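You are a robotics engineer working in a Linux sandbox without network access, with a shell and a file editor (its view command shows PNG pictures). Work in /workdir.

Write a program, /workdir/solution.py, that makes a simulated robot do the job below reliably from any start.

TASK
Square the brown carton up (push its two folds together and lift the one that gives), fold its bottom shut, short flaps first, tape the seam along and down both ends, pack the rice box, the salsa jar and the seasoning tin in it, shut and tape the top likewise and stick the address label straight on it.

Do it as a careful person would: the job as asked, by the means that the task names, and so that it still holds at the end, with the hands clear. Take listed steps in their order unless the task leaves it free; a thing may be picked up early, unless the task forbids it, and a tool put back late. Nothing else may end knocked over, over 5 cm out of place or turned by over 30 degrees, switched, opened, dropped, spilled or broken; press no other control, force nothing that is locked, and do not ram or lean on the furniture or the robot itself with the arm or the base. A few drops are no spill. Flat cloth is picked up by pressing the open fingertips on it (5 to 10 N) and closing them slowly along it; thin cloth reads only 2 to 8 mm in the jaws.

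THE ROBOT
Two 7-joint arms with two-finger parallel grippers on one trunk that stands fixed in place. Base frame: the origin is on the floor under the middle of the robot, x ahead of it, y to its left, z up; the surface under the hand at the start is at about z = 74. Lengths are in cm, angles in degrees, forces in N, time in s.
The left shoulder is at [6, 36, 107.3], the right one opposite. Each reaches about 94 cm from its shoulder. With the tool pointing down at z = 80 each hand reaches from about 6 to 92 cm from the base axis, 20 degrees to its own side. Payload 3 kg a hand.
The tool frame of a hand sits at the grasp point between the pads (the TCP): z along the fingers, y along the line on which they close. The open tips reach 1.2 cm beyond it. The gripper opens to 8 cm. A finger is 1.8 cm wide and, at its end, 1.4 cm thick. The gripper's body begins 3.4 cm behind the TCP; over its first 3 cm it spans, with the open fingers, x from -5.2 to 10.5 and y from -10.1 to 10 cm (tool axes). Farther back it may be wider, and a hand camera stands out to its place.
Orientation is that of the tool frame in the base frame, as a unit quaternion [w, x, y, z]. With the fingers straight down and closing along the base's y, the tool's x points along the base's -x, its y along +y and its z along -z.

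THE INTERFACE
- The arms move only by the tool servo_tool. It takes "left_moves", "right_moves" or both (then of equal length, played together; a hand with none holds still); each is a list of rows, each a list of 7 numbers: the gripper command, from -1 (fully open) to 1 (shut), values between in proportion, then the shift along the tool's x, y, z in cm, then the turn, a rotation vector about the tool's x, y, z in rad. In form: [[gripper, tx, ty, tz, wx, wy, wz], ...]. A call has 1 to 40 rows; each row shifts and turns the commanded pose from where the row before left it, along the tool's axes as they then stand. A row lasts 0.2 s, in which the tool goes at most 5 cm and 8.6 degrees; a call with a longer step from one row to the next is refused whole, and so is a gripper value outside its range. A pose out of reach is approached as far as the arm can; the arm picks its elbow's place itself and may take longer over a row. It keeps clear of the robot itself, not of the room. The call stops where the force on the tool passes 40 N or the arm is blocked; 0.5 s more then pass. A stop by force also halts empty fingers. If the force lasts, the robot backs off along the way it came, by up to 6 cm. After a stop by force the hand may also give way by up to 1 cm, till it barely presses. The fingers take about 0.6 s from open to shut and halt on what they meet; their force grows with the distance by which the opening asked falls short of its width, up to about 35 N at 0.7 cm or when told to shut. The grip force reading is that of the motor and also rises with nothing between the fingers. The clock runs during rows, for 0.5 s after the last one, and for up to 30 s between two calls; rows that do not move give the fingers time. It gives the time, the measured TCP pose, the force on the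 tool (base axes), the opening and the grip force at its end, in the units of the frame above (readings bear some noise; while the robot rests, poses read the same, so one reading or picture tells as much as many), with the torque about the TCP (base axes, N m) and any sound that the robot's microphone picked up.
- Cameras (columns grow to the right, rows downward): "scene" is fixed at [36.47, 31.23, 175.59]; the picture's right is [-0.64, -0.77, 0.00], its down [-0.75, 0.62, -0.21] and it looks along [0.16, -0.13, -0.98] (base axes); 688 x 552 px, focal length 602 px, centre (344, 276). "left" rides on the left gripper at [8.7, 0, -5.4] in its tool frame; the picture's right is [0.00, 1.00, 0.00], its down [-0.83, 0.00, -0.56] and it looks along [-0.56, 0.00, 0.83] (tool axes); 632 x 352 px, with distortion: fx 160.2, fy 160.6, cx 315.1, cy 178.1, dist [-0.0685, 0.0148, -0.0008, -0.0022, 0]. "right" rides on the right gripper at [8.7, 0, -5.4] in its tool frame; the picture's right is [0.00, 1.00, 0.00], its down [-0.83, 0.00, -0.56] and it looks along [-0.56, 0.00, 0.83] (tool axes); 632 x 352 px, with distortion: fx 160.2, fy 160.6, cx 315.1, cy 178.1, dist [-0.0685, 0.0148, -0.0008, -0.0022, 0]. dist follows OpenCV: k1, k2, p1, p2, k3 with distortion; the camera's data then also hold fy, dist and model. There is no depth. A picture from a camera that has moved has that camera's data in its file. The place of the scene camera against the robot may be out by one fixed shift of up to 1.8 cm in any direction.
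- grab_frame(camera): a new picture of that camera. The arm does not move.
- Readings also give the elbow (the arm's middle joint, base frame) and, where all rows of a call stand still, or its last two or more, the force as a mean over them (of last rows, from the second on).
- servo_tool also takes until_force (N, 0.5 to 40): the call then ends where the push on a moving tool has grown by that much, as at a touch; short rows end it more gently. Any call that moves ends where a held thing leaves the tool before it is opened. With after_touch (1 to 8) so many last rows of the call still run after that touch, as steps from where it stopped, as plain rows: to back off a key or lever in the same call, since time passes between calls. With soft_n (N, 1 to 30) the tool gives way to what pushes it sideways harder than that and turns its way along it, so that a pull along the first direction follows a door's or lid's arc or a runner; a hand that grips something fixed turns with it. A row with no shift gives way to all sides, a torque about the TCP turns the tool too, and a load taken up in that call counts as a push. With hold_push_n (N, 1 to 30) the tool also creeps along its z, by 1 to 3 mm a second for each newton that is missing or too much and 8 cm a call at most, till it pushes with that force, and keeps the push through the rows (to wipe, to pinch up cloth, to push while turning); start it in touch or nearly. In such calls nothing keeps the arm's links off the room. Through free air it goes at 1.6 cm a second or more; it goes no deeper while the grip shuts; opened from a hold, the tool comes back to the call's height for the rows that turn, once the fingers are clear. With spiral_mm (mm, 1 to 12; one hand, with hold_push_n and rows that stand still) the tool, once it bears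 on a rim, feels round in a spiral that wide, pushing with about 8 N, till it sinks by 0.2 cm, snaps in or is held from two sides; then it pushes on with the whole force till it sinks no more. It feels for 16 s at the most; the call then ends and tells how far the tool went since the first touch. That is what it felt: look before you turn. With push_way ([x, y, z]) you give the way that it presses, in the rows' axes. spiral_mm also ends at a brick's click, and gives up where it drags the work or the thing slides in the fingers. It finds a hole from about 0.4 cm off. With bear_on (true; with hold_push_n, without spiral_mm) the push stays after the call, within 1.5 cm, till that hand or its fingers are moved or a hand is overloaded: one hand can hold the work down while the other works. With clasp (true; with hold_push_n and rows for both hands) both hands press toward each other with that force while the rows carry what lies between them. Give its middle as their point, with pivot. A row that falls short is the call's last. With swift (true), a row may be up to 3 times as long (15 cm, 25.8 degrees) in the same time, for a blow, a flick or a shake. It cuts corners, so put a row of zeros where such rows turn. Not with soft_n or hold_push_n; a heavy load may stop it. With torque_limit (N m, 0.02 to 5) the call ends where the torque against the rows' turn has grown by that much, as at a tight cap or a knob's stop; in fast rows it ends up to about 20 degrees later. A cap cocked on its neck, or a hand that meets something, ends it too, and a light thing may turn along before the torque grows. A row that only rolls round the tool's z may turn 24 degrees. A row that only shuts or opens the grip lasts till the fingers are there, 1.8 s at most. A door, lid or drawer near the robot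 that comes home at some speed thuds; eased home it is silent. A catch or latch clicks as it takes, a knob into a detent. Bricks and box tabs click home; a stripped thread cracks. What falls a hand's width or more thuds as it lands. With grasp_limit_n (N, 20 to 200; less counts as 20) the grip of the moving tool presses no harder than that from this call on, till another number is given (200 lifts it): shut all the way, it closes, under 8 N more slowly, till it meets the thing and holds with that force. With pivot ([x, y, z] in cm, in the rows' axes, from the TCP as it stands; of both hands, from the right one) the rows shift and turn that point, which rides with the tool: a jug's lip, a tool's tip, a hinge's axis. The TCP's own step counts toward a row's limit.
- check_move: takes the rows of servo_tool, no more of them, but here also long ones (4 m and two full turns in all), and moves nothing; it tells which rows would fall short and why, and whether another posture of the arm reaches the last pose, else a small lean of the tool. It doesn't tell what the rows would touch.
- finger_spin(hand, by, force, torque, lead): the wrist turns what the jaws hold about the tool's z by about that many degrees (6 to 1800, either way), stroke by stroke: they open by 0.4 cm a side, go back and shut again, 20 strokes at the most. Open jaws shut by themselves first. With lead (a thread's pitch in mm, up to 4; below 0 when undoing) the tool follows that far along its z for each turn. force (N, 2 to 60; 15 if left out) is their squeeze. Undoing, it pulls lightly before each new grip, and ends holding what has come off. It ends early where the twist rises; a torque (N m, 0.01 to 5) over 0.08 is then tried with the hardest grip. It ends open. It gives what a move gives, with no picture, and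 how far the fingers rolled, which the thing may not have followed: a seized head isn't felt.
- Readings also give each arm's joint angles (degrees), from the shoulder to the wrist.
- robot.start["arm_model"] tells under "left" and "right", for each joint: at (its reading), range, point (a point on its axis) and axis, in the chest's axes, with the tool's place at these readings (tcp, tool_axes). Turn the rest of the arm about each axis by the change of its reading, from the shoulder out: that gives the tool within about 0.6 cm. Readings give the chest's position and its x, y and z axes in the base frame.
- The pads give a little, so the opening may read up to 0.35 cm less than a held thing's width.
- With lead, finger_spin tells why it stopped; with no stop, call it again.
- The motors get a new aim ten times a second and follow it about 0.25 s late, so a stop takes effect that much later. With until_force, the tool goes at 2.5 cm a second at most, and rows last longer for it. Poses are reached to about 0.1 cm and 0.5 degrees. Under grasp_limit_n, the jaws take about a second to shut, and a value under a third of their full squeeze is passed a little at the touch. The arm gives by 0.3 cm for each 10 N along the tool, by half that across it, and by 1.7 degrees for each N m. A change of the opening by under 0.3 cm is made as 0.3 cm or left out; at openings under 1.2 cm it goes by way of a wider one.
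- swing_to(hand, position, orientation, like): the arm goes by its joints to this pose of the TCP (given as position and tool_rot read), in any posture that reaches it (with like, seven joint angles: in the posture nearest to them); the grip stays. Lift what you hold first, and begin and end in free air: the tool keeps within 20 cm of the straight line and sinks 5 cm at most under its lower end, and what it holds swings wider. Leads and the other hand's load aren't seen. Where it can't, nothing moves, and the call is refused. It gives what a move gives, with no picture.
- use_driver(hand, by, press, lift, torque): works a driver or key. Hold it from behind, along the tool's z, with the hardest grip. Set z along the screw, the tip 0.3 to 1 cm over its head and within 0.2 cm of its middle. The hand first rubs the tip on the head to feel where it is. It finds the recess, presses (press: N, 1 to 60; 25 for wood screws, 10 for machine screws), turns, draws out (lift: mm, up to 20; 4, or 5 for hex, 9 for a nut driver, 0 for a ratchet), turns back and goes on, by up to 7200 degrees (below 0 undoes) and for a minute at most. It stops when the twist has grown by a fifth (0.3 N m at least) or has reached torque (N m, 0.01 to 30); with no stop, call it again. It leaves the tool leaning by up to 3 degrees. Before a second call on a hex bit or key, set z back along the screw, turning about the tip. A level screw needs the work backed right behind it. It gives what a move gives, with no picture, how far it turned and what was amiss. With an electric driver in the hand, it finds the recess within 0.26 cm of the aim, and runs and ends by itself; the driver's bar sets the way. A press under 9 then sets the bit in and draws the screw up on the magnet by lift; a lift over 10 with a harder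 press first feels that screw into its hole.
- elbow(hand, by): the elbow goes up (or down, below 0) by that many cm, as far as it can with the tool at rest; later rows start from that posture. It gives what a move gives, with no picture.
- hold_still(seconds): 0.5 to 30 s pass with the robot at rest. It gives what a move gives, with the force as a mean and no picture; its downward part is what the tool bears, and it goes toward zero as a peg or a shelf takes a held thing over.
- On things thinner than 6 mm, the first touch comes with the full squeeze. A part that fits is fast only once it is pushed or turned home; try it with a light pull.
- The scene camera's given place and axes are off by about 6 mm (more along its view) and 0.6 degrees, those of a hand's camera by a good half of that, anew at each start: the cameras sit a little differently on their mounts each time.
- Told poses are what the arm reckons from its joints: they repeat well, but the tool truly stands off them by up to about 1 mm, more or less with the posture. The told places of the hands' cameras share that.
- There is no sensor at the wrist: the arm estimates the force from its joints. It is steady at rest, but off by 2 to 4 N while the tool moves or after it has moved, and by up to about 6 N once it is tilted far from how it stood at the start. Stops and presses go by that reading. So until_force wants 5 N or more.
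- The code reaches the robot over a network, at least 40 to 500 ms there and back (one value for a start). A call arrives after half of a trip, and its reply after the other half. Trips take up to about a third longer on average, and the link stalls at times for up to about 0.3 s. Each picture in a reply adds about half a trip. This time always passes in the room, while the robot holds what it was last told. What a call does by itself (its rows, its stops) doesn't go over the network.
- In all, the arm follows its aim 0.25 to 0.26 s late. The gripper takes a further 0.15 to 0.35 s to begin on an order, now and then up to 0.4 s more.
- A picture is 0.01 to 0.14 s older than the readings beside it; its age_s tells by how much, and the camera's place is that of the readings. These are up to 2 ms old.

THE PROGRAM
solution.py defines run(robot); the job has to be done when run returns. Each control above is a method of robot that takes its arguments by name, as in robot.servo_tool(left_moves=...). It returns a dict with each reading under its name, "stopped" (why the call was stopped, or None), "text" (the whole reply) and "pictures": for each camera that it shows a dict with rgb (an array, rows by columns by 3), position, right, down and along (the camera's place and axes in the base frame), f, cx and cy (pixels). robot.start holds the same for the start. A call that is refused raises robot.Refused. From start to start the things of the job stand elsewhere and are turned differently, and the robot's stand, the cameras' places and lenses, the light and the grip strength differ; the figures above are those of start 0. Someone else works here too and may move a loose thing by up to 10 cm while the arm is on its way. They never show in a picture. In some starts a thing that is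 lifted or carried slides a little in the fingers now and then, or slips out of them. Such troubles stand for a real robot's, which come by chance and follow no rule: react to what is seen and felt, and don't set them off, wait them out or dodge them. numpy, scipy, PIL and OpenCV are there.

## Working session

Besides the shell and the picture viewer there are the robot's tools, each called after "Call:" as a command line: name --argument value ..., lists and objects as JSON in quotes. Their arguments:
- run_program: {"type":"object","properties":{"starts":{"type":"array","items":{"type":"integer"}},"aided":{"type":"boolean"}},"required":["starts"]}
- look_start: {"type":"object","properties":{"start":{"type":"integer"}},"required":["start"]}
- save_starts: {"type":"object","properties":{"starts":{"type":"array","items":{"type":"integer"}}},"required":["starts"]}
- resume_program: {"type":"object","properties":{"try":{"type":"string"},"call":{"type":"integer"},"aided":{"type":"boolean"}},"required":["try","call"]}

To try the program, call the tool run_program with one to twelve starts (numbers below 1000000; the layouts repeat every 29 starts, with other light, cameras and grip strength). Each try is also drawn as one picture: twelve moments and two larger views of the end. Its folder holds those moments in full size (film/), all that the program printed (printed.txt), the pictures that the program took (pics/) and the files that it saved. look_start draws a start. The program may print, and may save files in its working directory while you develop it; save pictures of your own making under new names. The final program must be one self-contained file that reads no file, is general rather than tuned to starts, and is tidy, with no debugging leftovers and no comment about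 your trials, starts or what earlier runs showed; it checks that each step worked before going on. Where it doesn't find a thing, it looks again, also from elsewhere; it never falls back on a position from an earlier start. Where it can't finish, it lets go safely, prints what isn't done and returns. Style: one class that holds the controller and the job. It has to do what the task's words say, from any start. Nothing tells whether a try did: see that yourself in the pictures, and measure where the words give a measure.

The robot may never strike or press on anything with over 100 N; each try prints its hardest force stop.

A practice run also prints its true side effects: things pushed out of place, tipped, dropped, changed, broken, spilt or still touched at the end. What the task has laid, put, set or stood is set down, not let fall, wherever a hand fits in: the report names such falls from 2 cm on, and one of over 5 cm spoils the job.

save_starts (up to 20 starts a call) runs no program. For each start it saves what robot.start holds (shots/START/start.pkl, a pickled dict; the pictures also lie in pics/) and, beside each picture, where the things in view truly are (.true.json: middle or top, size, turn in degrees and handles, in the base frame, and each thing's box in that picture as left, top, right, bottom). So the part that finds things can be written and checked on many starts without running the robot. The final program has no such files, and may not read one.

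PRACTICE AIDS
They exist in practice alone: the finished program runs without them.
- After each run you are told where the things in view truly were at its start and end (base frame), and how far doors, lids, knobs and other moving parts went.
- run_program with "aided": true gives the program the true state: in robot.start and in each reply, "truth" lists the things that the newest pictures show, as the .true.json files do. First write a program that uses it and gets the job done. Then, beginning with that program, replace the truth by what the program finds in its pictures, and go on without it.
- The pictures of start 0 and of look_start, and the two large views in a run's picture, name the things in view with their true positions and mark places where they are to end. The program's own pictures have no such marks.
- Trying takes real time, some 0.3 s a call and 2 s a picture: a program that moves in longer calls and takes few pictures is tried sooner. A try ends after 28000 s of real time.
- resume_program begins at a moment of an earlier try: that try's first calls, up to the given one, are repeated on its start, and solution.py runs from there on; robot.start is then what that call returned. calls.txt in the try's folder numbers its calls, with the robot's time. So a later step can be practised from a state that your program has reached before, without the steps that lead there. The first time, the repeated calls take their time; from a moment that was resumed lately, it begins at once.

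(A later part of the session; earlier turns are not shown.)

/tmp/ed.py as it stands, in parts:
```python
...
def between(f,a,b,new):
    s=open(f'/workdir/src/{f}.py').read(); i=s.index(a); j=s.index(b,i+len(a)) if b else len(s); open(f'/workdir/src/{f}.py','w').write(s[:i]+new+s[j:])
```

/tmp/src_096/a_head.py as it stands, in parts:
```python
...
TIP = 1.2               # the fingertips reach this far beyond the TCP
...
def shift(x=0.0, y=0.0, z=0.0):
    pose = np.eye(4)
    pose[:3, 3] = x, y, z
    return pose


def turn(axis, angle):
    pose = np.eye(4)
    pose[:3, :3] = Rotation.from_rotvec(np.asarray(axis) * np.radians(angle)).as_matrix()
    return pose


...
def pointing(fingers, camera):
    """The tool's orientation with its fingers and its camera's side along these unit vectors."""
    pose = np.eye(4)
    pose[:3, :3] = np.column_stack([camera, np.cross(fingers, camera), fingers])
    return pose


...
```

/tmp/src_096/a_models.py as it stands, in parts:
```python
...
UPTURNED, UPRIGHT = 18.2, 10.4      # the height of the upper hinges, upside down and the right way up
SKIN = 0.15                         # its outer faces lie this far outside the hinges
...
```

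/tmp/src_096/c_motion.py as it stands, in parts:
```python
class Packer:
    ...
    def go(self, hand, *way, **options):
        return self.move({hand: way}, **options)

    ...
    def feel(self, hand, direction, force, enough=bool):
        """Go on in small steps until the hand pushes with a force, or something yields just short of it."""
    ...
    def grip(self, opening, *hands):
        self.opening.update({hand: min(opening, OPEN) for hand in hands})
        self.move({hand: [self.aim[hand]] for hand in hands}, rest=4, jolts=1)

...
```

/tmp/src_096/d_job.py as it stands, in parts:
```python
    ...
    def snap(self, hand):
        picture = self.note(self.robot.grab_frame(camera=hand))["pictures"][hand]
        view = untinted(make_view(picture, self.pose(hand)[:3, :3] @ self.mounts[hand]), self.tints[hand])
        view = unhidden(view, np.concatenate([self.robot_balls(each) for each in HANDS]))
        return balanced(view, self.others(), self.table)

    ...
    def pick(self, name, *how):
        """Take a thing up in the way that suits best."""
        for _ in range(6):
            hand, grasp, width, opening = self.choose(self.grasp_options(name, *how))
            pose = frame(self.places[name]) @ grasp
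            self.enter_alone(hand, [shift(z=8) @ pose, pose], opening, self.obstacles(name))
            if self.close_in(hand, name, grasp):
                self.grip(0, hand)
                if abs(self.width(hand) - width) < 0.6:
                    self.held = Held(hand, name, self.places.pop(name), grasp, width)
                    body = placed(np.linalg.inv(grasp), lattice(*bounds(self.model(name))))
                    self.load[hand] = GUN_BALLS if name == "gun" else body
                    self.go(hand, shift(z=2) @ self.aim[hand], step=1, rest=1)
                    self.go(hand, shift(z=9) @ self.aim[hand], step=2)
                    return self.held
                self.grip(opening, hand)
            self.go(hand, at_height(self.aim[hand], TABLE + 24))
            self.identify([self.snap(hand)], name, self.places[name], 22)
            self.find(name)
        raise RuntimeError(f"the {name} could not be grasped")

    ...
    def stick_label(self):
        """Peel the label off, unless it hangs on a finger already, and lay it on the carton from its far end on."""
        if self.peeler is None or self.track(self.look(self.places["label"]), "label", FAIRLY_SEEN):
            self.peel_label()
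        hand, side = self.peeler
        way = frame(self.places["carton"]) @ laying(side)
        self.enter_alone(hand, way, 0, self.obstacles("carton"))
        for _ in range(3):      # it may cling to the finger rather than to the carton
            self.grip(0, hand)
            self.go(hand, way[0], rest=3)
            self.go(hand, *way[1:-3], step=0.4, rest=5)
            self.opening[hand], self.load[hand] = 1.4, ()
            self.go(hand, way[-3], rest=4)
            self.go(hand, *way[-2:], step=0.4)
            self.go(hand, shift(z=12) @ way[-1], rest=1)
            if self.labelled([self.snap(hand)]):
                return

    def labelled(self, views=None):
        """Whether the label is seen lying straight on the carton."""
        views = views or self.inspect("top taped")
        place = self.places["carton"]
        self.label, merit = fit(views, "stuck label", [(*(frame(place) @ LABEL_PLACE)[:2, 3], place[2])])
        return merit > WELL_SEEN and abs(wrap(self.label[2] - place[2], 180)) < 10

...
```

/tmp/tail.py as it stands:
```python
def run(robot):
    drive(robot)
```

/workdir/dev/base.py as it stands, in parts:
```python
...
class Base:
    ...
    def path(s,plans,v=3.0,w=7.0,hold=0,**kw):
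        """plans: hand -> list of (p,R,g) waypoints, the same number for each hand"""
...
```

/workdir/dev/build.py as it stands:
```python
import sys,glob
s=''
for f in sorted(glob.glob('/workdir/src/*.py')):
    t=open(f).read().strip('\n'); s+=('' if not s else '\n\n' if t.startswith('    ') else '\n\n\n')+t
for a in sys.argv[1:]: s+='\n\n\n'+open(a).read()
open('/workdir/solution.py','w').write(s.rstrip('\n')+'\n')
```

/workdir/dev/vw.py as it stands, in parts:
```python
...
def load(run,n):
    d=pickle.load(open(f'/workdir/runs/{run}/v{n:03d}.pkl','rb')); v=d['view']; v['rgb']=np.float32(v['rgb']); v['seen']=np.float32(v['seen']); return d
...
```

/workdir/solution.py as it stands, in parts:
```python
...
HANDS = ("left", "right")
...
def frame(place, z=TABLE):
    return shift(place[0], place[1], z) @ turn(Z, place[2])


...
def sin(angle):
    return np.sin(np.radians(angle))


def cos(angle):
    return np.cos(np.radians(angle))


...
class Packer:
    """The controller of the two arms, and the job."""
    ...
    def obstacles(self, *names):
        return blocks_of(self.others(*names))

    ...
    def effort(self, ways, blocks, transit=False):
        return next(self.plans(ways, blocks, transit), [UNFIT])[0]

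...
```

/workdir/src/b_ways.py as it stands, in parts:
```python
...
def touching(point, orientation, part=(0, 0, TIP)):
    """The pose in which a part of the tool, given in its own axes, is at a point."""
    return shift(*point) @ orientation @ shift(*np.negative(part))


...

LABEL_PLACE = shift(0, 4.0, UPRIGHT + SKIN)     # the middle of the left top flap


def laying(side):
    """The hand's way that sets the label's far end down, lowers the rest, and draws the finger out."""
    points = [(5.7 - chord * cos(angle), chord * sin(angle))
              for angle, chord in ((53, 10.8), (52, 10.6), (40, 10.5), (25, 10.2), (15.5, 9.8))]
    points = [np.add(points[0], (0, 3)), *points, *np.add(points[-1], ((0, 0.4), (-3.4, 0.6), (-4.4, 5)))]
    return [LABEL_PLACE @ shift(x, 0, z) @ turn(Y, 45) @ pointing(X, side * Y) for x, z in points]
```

View /tmp/m.png

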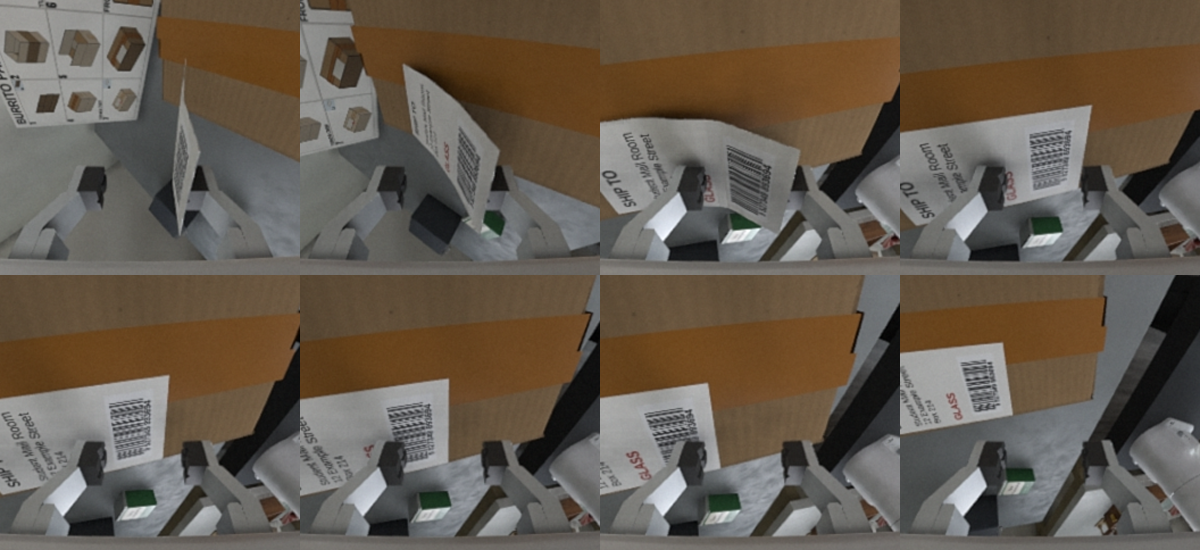

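```bash
cd /workdir && cat > /tmp/e.py <<'E'
from ed import *
s=open('/workdir/src/b_ways.py').read()
i=s.index('LABEL_PLACE = ')
s=s[:i]+'''LABEL_PLACE = shift(0, 4.0, UPRIGHT + SKIN)     # the middle of the left top flap
LABEL_GAP = 4.4                                 # the opening of the hand that lays the label


def laying(side):
    """The way of an open hand with the label glued to its lower finger.

    It sets the far end down, rolls over until the other finger is above the label's middle, and draws back.
    """
    return [LABEL_PLACE @ touching((x, 0, z), turn(Y, tilt) @ pointing(X, side * Y), (0, -side * LABEL_GAP / 2, TIP))
            for x, z, tilt in ((0, 11, 45), (0, 7.8, 45), (-1.7, 5.9, 45), (-3.1, 4, 60), (-4, 2.8, 85),
                               (-4.6, 2.2, 105), (-7.6, 2.2, 105), (-7.6, 8, 90))]
'''
open('/workdir/src/b_ways.py','w').write(s)
between('d_job',"            self.grip(0, hand)\n            self.go(hand, way[0], rest=3)","            if self.labelled([self.snap(hand)]):",
'''            self.go(hand, way[0], rest=3)
            self.grip(LABEL_GAP, hand)
            self.go(hand, *way[1:-2], step=0.4, rest=1)
            self.feel(hand, -Z, 7)
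            self.load[hand] = ()
            self.go(hand, *way[-3:], step=0.4)
            self.go(hand, shift(z=6) @ way[-1], rest=1)
''')
E
cat dev/ed.py; dev/py /tmp/e.py; grep -n "def stick_label" -A22 src/d_job.py; sed -n 140,345p src/c_motion.py
```

```text
import re
def sub(f,a,b,n=1):
    s=open(f'/workdir/src/{f}.py').read(); assert s.count(a)>=1,(f,a[:60]); assert n==0 or s.count(a)==n,(f,a[:60],s.count(a)); open(f'/workdir/src/{f}.py','w').write(s.replace(a,b))
def between(f,a,b,new):
    s=open(f'/workdir/src/{f}.py').read(); i=s.index(a); j=s.index(b,i+len(a)) if b else len(s); open(f'/workdir/src/{f}.py','w').write(s[:i]+new+s[j:])
478:    def stick_label(self):
479-        """Peel the label off, unless it hangs on a finger already, and lay it on the carton from its far end on."""
480-        if self.peeler is None or self.track(self.look(self.places["label"]), "label", FAIRLY_SEEN):
481-            self.peel_label()
482-        hand, side = self.peeler
483-        way = frame(self.places["carton"]) @ laying(side)
484-        self.enter_alone(hand, way, 0, self.obstacles("carton"))
485-        for _ in range(3):      # it may cling to the finger rather than to the carton
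486-            self.go(hand, way[0], rest=3)
487-            self.grip(LABEL_GAP, hand)
488-            self.go(hand, *way[1:-2], step=0.4, rest=1)
489-            self.feel(hand, -Z, 7)
490-            self.load[hand] = ()
491-            self.go(hand, *way[-3:], step=0.4)
492-            self.go(hand, shift(z=6) @ way[-1], rest=1)
493-            if self.labelled([self.snap(hand)]):
494-                return
495-
496-    def labelled(self, views=None):
497-        """Whether the label is seen lying straight on the carton."""
498-        views = views or self.inspect("top taped")
499-        place = self.places["carton"]
500-        self.label, merit = fit(views, "stuck label", [(*(frame(place) @ LABEL_PLACE)[:2, 3], place[2])])
    def obstacles(self, *names):
        return blocks_of(self.others(*names))

    def seeds(self, hand, pose):
        """A spread of postures that reach a pose."""
        postures = np.random.default_rng(0).uniform((-100, -60, -100, 40, -130, -20, -170),
                                                    (100, 70, 100, 160, 130, 160, 100), (90, 7))
        postures, miss = self.inverse(hand, postures, pose, 25)
        postures = postures[miss < 3e-3]
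        return postures[np.unique(np.round(postures / 20), axis=0, return_index=True)[1]]

    def rate(self, hand, postures, way, blocks):
        """Follow a filled way from each posture; give the costs and the joints along it."""
        track, worst = [], np.zeros(len(postures))
        for pose in way:
            postures, miss = self.inverse(hand, postures, pose)
            track.append(postures)
            worst = np.maximum(worst, miss)
        track = np.stack(track, 1)
        low, high = self.arms[hand]["range"]
        margin = np.minimum(track - low, high - track)
        margin[..., 3] = np.minimum(track[..., 3] - 26, 180 - track[..., 3])
        arm = self.arm_balls(hand, track)
        balls = arm[:, :, 4:]
        gap = np.minimum(clearance(balls, blocks), balls[..., 2] - balls[..., 3] - TABLE)
        cost = sum(3 * (np.clip(1 - margin / wanted, 0, None) ** 2).sum(-1) for wanted in (22, 10))
        cost += crowding(gap.min(-1), 3)
        cost += crowding(np.linalg.norm((arm[:, :, 2] - arm[:, :, 8])[..., :3], axis=-1) - 18.3, 4)     # folded up
        ease = np.linalg.svd(jacobian(*self.forward(hand, track.reshape(-1, 7))), compute_uv=False)[:, -1]
        cost += crowding(ease.reshape(cost.shape) - 0.04, 0.06)     # near a singularity the force reading is wrong
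        cost += 0.5 * (np.clip(36 - SIDE[hand] * balls[:, :, :2, 1].mean(-1), 0, None) / 30) ** 2
        cost += 0.5 * (np.clip(130 - balls[:, :, :2, 2].mean(-1), 0, None) / 25) ** 2
        cost += (np.clip(15 - track[..., 5], 0, None) / 12) ** 2        # a straight wrist spins round
        twist = np.abs(track[:, [0, -1], 4])
        cost[:, [0, -1]] += (np.clip(twist - 115, 0, None) / 8) ** 2        # a twisted one cannot swing
        for posture in self.shunned[hand]:
            cost += 3 * np.exp(-(np.abs(track - posture).max(-1) / 20) ** 2)
        return cost.max(1) + np.where(worst > 5e-3, UNFIT + 100 * worst, 0), track

    def gate(self, hand, pose):
        """The pose above all things from which a hand comes to a pose, drawn in if that is too far out."""
        pose = at_height(pose, max(HIGH, pose[2, 3]))
        out = pose[:3, 3] - 27 * pose[:3, 2] - self.arms[hand]["points"][1]
        spare = np.sqrt(max(66 ** 2 - out[2] ** 2, 0)) / np.hypot(*out[:2])
        return shift(*out[:2] * min(spare - 1, 0)) @ pose

    def postures(self, hand, way, blocks, transit):
        """The postures in which to begin a way: (cost, joints along the way, straight there)."""
        seeds = self.seeds(hand, way[0])
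        if not len(seeds):
            return []
        penalty = np.zeros(len(seeds))
        if transit:
            here, others = self.gate(hand, self.aim[hand]), self.obstacles()
            now = self.inverse(hand, self.joints(hand)[None], here, 8)[0]
            routes = self.routes(hand, now + 0 * seeds, seeds)
            sweep, tools = self.sweep(hand, routes[:, :-1], routes[:, 1:])
            balls = np.concatenate([hand_balls(tools, OPEN, self.load[hand]),
                                    self.arm_balls(hand, sweep)[..., 4:, :]], -2)
            gap = np.minimum(clearance(balls, others), balls[..., 2] - balls[..., 3] - TABLE - 8).min((1, 2, 3))
            penalty = 0.5 + np.abs(np.diff(routes, axis=1)).max(2).sum(1) / 300 + crowding(gap, 4) / 2
            penalty += 3 * stray(tools).max(1) ** 4
            lead = stretch({hand: [here, way[0]]}, 5, 12)[hand]
            cost, track = self.rate(hand, now, lead, others)
            cost += crowding(clearance(hand_balls(lead, OPEN, self.load[hand]), others).min(), 1)
            seeds, penalty = np.r_[track[:, -1], seeds], np.r_[np.maximum(cost - 2.5, 0), penalty]
        cost, track = self.rate(hand, seeds, way, blocks)
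        cost += penalty
        return [(cost[i], track[i], transit and i == 0) for i in np.argsort(cost) if cost[i] < UNFIT]

    def plans(self, ways, blocks, transit=True):
        """The arms' postures for ways played together, best first: (cost, {hand: option})."""
        ways = stretch({hand: [self.gate(hand, way[0]), *way] for hand, way in ways.items()}, 6, 14)
        options = [[(*option, self.arm_balls(hand, option[1])[:, 2:])
                    for option in self.postures(hand, way, blocks, transit)] for hand, way in ways.items()]
        resting = [self.robot_balls(hand)[None] for hand in HANDS if transit and hand not in ways]
        gates = [hand_balls(way[:1], OPEN, self.load[hand]) for hand, way in ways.items()]
        near = crowding(apart(*gates) - 1.5, 3) if len(gates) > 1 else 0
        queue = sorted((near + sum(option[0] for option in choice), index, False, choice)
                       for index, choice in enumerate(itertools.product(*options)))
        while queue and queue[0][0] < UNFIT:
            cost, index, whole, choice = heapq.heappop(queue)
            bodies = [option[3] for option in choice] + resting
            if whole or len(bodies) == 1:
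                yield cost, {hand: option[1:3] for hand, option in zip(ways, choice)}
            else:
                heapq.heappush(queue, (cost + crowding(apart(*bodies) - 2.5, 5), index, True, choice))

    def effort(self, ways, blocks, transit=False):
        return next(self.plans(ways, blocks, transit), [UNFIT])[0]

    # Motion

    def rows(self, ways, rest=0):
        """The robot's rows for filled ways, and so many more in which the hands stand still."""
        rows = {}
        for hand, way in ways.items():
            steps = np.linalg.inv(way[:-1]) @ way[1:]
            steps = np.c_[steps[:, :3, 3], Rotation.from_matrix(steps[:, :3, :3]).as_rotvec()]
            steps = np.r_[steps, np.zeros((rest, 6))]
            rows[hand + "_moves"] = np.c_[np.full(len(steps), 1 - 2 * self.opening[hand] / OPEN), steps].tolist()
        return rows

    def in_reach(self, ways):
        """Ask the robot whether it can follow the ways from its present postures."""
        count = len(next(iter(ways.values())))
        kept = np.unique(np.linspace(0, count - 1, 40).round().astype(int))
        rows = self.rows({hand: np.array([self.aim[hand], *np.array(way)[kept]]) for hand, way in ways.items()})
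        misses = re.findall(r"short by ([\d.]+) cm and ([\d.]+) deg", self.robot.check_move(**rows)["text"])
        return all(float(length) < 0.5 and float(angle) < 3 for length, angle in misses)

    def move(self, ways, step=4.0, angle=8.0, rest=0, jolts=0, **options):
        """Play ways from the commanded poses on, a step in 0.2 s, going on after so many stops by force."""
        ways = stretch({hand: [self.aim[hand], *way] for hand, way in ways.items()}, step, angle)
        rows = self.rows(ways, rest)
        for first in range(0, len(next(iter(rows.values()))), 40):
            part = {name: moves[first:first + 40] for name, moves in rows.items()}
            stopped = self.note(self.robot.servo_tool(**part, **options))["stopped"]
            if stopped:
                break
        for hand, way in ways.items():
            off, give = np.linalg.inv(way[-1]) @ self.pose(hand), 1 + np.linalg.norm(self.force(hand)) / 12
            if not stopped and (np.linalg.norm(off[:3, 3]) > give or np.trace(off[:3, :3]) < 1 + 2 * cos(6)):
                stopped = f"the {hand} hand fell short"
        for hand, way in ways.items():
            self.aim[hand] = self.pose(hand) if stopped else way[-1]
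        row = re.search(r"row (\d+).*force", stopped or "")
        if row and jolts:
            left = {hand: way[min(first + int(row[1]), len(way) - 1):] for hand, way in ways.items()}
            return self.move(left, step / 2, angle, rest, jolts - 1)
        if stopped and "until_force" not in options:
            raise RuntimeError(stopped)
        return stopped

    def go(self, hand, *way, **options):
        return self.move({hand: way}, **options)

    def play(self, script, pose=shift(z=TABLE), offset=(0, 0, 0)):
        """Play a script in the frame of a pose, with the right hand's way shifted by an offset."""
        poses = {"left": pose, "right": shift(*offset) @ pose}
        for step, pairs in script:
            here = [np.linalg.inv(poses[hand]) @ self.aim[hand] for hand in HANDS]
            ways = ways_of([(step, [here, *pairs])], np.eye(4))
            self.move({hand: poses[hand] @ way[1:] for hand, way in ways.items()}, step, 7, rest=2, jolts=1)

    def feel(self, hand, direction, force, enough=bool):
        """Go on in small steps until the hand pushes with a force, or something yields just short of it."""
        free, pushes = self.force(hand), []
        for _ in range(22):
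            self.go(hand, shift(*0.2 * direction) @ self.aim[hand], rest=1)
            pushes.append((free - self.force(hand)) @ direction / force)
            if pushes[-1] > 1 or sum(push > 0.7 for push in pushes) > 2 or enough():
                return
        raise RuntimeError(f"the {hand} hand feels nothing")

    def grip(self, opening, *hands):
        self.opening.update({hand: min(opening, OPEN) for hand in hands})
        self.move({hand: [self.aim[hand]] for hand in hands}, rest=4, jolts=1)

    def rise(self, *hands):
        low = {hand: [self.gate(hand, self.aim[hand])] for hand in hands if self.aim[hand][2, 3] < HIGH - 0.5}
        if low:
            self.move(low)

    def enter(self, ways, blocks, detour=True):
        """Bring the hands high above the beginnings of their ways, in postures that suit the ways."""
        self.rise(*ways)
        refusal = "it is out of reach"
        gates = {hand: self.gate(hand, way[0]) for hand, way in ways.items()}
        for _, chosen in list(itertools.islice(self.plans(ways, blocks), 12)):
            try:
                for hand, (track, straight) in chosen.items():
                    if not straight:
                        self.swing(hand, gates[hand], track[0])
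                self.move({hand: [gates[hand]] for hand in ways})
                if self.in_reach(ways):
                    return
            except self.troubles as error:
                refusal = str(error)
                if "force" in refusal or "held thing" in refusal:
                    raise
        if not detour:
            raise RuntimeError(refusal)
        for hand in ways:
            self.park(hand)
        self.enter(ways, blocks, detour=False)

    def park(self, hand):
        self.enter({hand: [shift(36, 42 * SIDE[hand], HIGH + 3) @ pointing(-Z, -X)]}, self.obstacles(), detour=False)

    def enter_alone(self, hand, way, opening, blocks):
        self.park(OTHER[hand])
        self.opening[hand] = min(opening, OPEN)
        self.enter({hand: way}, blocks)

    def enter_best(self, ways, opening):
        """Bring either hand to the beginning of that one of some ways near the carton which suits it best."""
        blocks = self.obstacles("carton")
        hand, way = min(itertools.product(HANDS, ways), key=lambda pair: self.effort(dict([pair]), blocks))
        self.enter_alone(hand, way, opening, blocks)
        self.go(hand, way[0], rest=1)
        return hand, way

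    def swing(self, hand, pose, posture):
        """Go to a pose by the joints, stopping where the route bends."""
        route = self.routes(hand, self.joints(hand)[None], posture[None])[0]
```

```bash
cd /workdir && python dev/build.py && cat > dev/t_lay.py <<'E'
import sys,glob,pickle; sys.path.insert(0,'/workdir')
from solution import *
from multiprocessing import Pool
def old(side):
    points = [(5.7 - chord * cos(angle), chord * sin(angle)) for angle, chord in ((53, 10.8), (52, 10.6), (40, 10.5), (25, 10.2), (15.5, 9.8))]
    points = [np.add(points[0], (0, 3)), *points, *np.add(points[-1], ((0, 0.4), (-3.4, 0.6), (-4.4, 5)))]
    return [LABEL_PLACE @ shift(x, 0, z) @ turn(Y, 45) @ pointing(X, side * Y) for x, z in points]
import __main__; __main__.Held=Held
def one(f):
    s=Packer.__new__(Packer); s.__dict__.update(pickle.load(open(f,'rb'))); s.shunned={h:[] for h in HANDS}
    P=frame(s.places['carton']); o=f.split('/')[-2]+' '+str(s.places['carton'].round(0))
    for h in HANDS:
        for side in (1,-1): o+=f" {h[0]}{side:+d} "+'>'.join(f"{s.effort({h:P@w(side)},s.obstacles('carton')):.1f}" for w in (old,laying))
    return o
if __name__=='__main__':
    fs=sorted(glob.glob('/workdir/runs/097_*/state15.pkl')+glob.glob('/workdir/runs/093_*/state15.pkl')+glob.glob('/workdir/runs/088_*/state15.pkl'))
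    with Pool(4) as p: print('\n'.join(p.map(one,fs)))
E
dev/py dev/t_lay.py
```

```text
088_start58 [50. 18. 17.] l+1 1.1>0.5 l-1 2.2>0.7 r+1 0.1>0.8 r-1 0.1>0.2
088_start59 [54. 14. 10.] l+1 1.4>0.1 l-1 0.7>0.5 r+1 0.1>0.8 r-1 0.1>0.2
088_start61 [60. 14. 12.] l+1 0.0>0.0 l-1 0.0>0.8 r+1 0.1>2.4 r-1 0.1>1.7
088_start67 [53. 12. 11.] l+1 0.8>0.0 l-1 1.2>0.6 r+1 0.1>0.6 r-1 0.1>0.1
088_start74 [55. 11.  9.] l+1 0.3>0.0 l-1 0.3>1.0 r+1 0.1>0.7 r-1 0.1>0.2
088_start75 [50. 17. 17.] l+1 0.8>0.6 l-1 1.1>0.6 r+1 0.1>0.7 r-1 0.1>0.2
088_start76 [57.  7.  6.] l+1 0.0>0.0 l-1 0.1>1.1 r+1 0.0>0.6 r-1 0.0>0.1
088_start77 [58.  7. 11.] l+1 0.0>0.0 l-1 0.0>0.7 r+1 0.0>0.6 r-1 0.0>0.1
088_start78 [58.  8. 11.] l+1 0.0>0.0 l-1 0.0>0.6 r+1 0.0>0.6 r-1 0.0>0.1
093_start1023 [49. 16. 17.] l+1 1.0>0.7 l-1 1.1>0.5 r+1 0.1>0.6 r-1 0.1>0.2
093_start1039 [49. 15. 18.] l+1 1.2>0.7 l-1 1.2>0.5 r+1 0.1>0.6 r-1 0.1>0.2
093_start70 [57.  8. 14.] l+1 0.0>0.0 l-1 0.0>0.6 r+1 0.0>0.7 r-1 0.0>0.1
093_start72 [48. 17. 25.] l+1 0.7>0.6 l-1 4.1>0.9 r+1 0.1>0.6 r-1 0.1>0.2
093_start73 [ 60. -24.  12.] l+1 0.3>2.4 l-1 0.3>3.1 r+1 4.4>0.4 r-1 3.9>0.0
093_start79 [50. 15. 16.] l+1 1.0>0.7 l-1 0.9>0.5 r+1 0.1>0.6 r-1 0.1>0.2
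093_start80 [56. 12. 15.] l+1 0.3>0.0 l-1 0.3>0.6 r+1 0.1>0.7 r-1 0.1>0.2
093_start81 [59.  7. 15.] l+1 0.0>0.0 l-1 0.0>0.5 r+1 0.0>0.7 r-1 0.0>0.1
093_start83 [56. 11. 15.] l+1 0.1>0.0 l-1 0.1>0.6 r+1 0.0>0.7 r-1 0.0>0.2
093_start84 [49. 16. 19.] l+1 1.1>0.7 l-1 1.5>0.5 r+1 0.1>0.6 r-1 0.1>0.2
093_start85 [59.  7. 11.] l+1 0.0>0.0 l-1 0.0>0.8 r+1 0.0>0.7 r-1 0.0>0.1
093_start86 [56. 11. 14.] l+1 0.1>0.0 l-1 0.1>0.6 r+1 0.0>0.7 r-1 0.0>0.2
097_start2004 [64.  2.  1.] l+1 0.0>0.0 l-1 0.6>0.7 r+1 0.0>0.7 r-1 0.0>0.1
097_start2013 [58.  9. 11.] l+1 0.0>0.0 l-1 0.1>0.6 r+1 0.0>0.7 r-1 0.0>0.2
097_start2014 [55. 11. 11.] l+1 0.3>0.0 l-1 0.3>0.6 r+1 0.1>0.6 r-1 0.1>0.2
097_start2015 [48. 18. 23.] l+1 0.8>0.8 l-1 3.3>0.6 r+1 0.1>0.6 r-1 0.1>0.2
097_start2016 [ 60. -24.  12.] l+1 0.2>2.2 l-1 0.2>2.9 r+1 4.2>0.4 r-1 3.7>0.0
097_start2017 [56. 12. 13.] l+1 0.2>0.0 l-1 0.2>0.9 r+1 0.1>0.7 r-1 0.1>0.2
097_start2018 [49. 17. 17.] l+1 0.9>0.6 l-1 1.3>0.6 r+1 0.1>0.7 r-1 0.1>0.2
097_start2019 [58.  6. 11.] l+1 0.0>0.0 l-1 0.0>0.6 r+1 0.0>0.6 r-1 0.0>0.1
097_start2020 [58.  7. 12.] l+1 0.0>0.0 l-1 0.0>0.6 r+1 0.0>0.7 r-1 0.0>0.1
097_start2021 [56. 14. 10.] l+1 0.4>0.0 l-1 0.4>0.6 r+1 0.1>0.9 r-1 0.1>0.2
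097_start2022 [50. 15. 18.] l+1 0.9>0.6 l-1 1.0>0.6 r+1 0.1>0.6 r-1 0.1>0.2
097_start2023 [56. 11. 11.] l+1 0.3>0.0 l-1 0.3>1.2 r+1 0.1>0.6 r-1 0.1>0.2
```

```bash
cd /workdir && ls && wc -l solution.py src/* && grep -n "def laying" -A75 src/*.py | head -220
```

```text
dev
pics
runs
shots
solution.py
src
start0
  1842 solution.py
   165 src/a_head.py
   103 src/a_models.py
   318 src/b_sight.py
   302 src/b_ways.py
   353 src/c_motion.py
   601 src/d_job.py
  3684 total
src/b_ways.py:295:def laying(side):
src/b_ways.py-296-    """The way of an open hand with the label glued to its lower finger.
src/b_ways.py-297-
src/b_ways.py-298-    It sets the far end down, rolls over until the other finger is above the label's middle, and draws back.
src/b_ways.py-299-    """
src/b_ways.py-300-    return [LABEL_PLACE @ touching((x, 0, z), turn(Y, tilt) @ pointing(X, side * Y), (0, -side * LABEL_GAP / 2, TIP))
src/b_ways.py-301-            for x, z, tilt in ((0, 11, 45), (0, 7.8, 45), (-1.7, 5.9, 45), (-3.1, 4, 60), (-4, 2.8, 85),
src/b_ways.py-302-                               (-4.6, 2.2, 105), (-7.6, 2.2, 105), (-7.6, 8, 90))]
```

```bash
cd /workdir && cat /tmp/xl.py; cat dev/go.sh; cat dev/build.py; ls runs | tail -30
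```

```text
def lab(s):
    r=s.note(s.robot.grab_frame(camera='left')); P=np.linalg.inv(frame(s.places['carton']))
    return [(apply(P,[x['centre']])[0].round(1).tolist(),round(wrap(x.get('yaw',0)-s.places['carton'][2],90),1),x.get('tilt'),x.get('foot_top_z')) for x in r.get('truth') or [] if 'address' in x['name']]
def setup(robot):
    s=attach(robot,'097_start2017',15,495); s.opening['left']=0; s.load['left']=[(0,0,z,3) for z in (4,8)]; s.QUIET=True
    s.places['carton']=np.array([55.8,11.6,16.8]); return s,'left',frame(s.places['carton'])
def H(x,z,t=45): return LABEL_PLACE@shift(x,0,z)@turn(Y,t)@pointing(X,-Y)
def A(a,c): return 5.7-c*cos(a),c*sin(a)
#!/bin/sh
# usage: go.sh "args of drive" [appendix]
cd /workdir; printf 'def run(robot):\n    drive(robot%s)\n' "${1:+,$1}" > /tmp/tail.py; python dev/build.py dev/x_dev.py ${2:-/tmp/tail.py}; python -c "import ast;ast.parse(open('solution.py').read())"
import sys,glob
s=''
for f in sorted(glob.glob('/workdir/src/*.py')):
    t=open(f).read().strip('\n'); s+=('' if not s else '\n\n' if t.startswith('    ') else '\n\n\n')+t
for a in sys.argv[1:]: s+='\n\n\n'+open(a).read()
open('/workdir/solution.py','w').write(s.rstrip('\n')+'\n')
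095_start202
096_start2001
096_start2002
096_start2003
096_start2004
096_start2005
096_start2006
096_start2007
096_start2008
096_start2009
096_start2010
096_start2011
096_start2012
097_start2004
097_start2013
097_start2014
097_start2015
097_start2016
097_start2017
097_start2018
097_start2019
097_start2020
097_start2021
097_start2022
097_start2023
098_start2017
099_start2017
100_start2017
101_start2017
102_start2017
```

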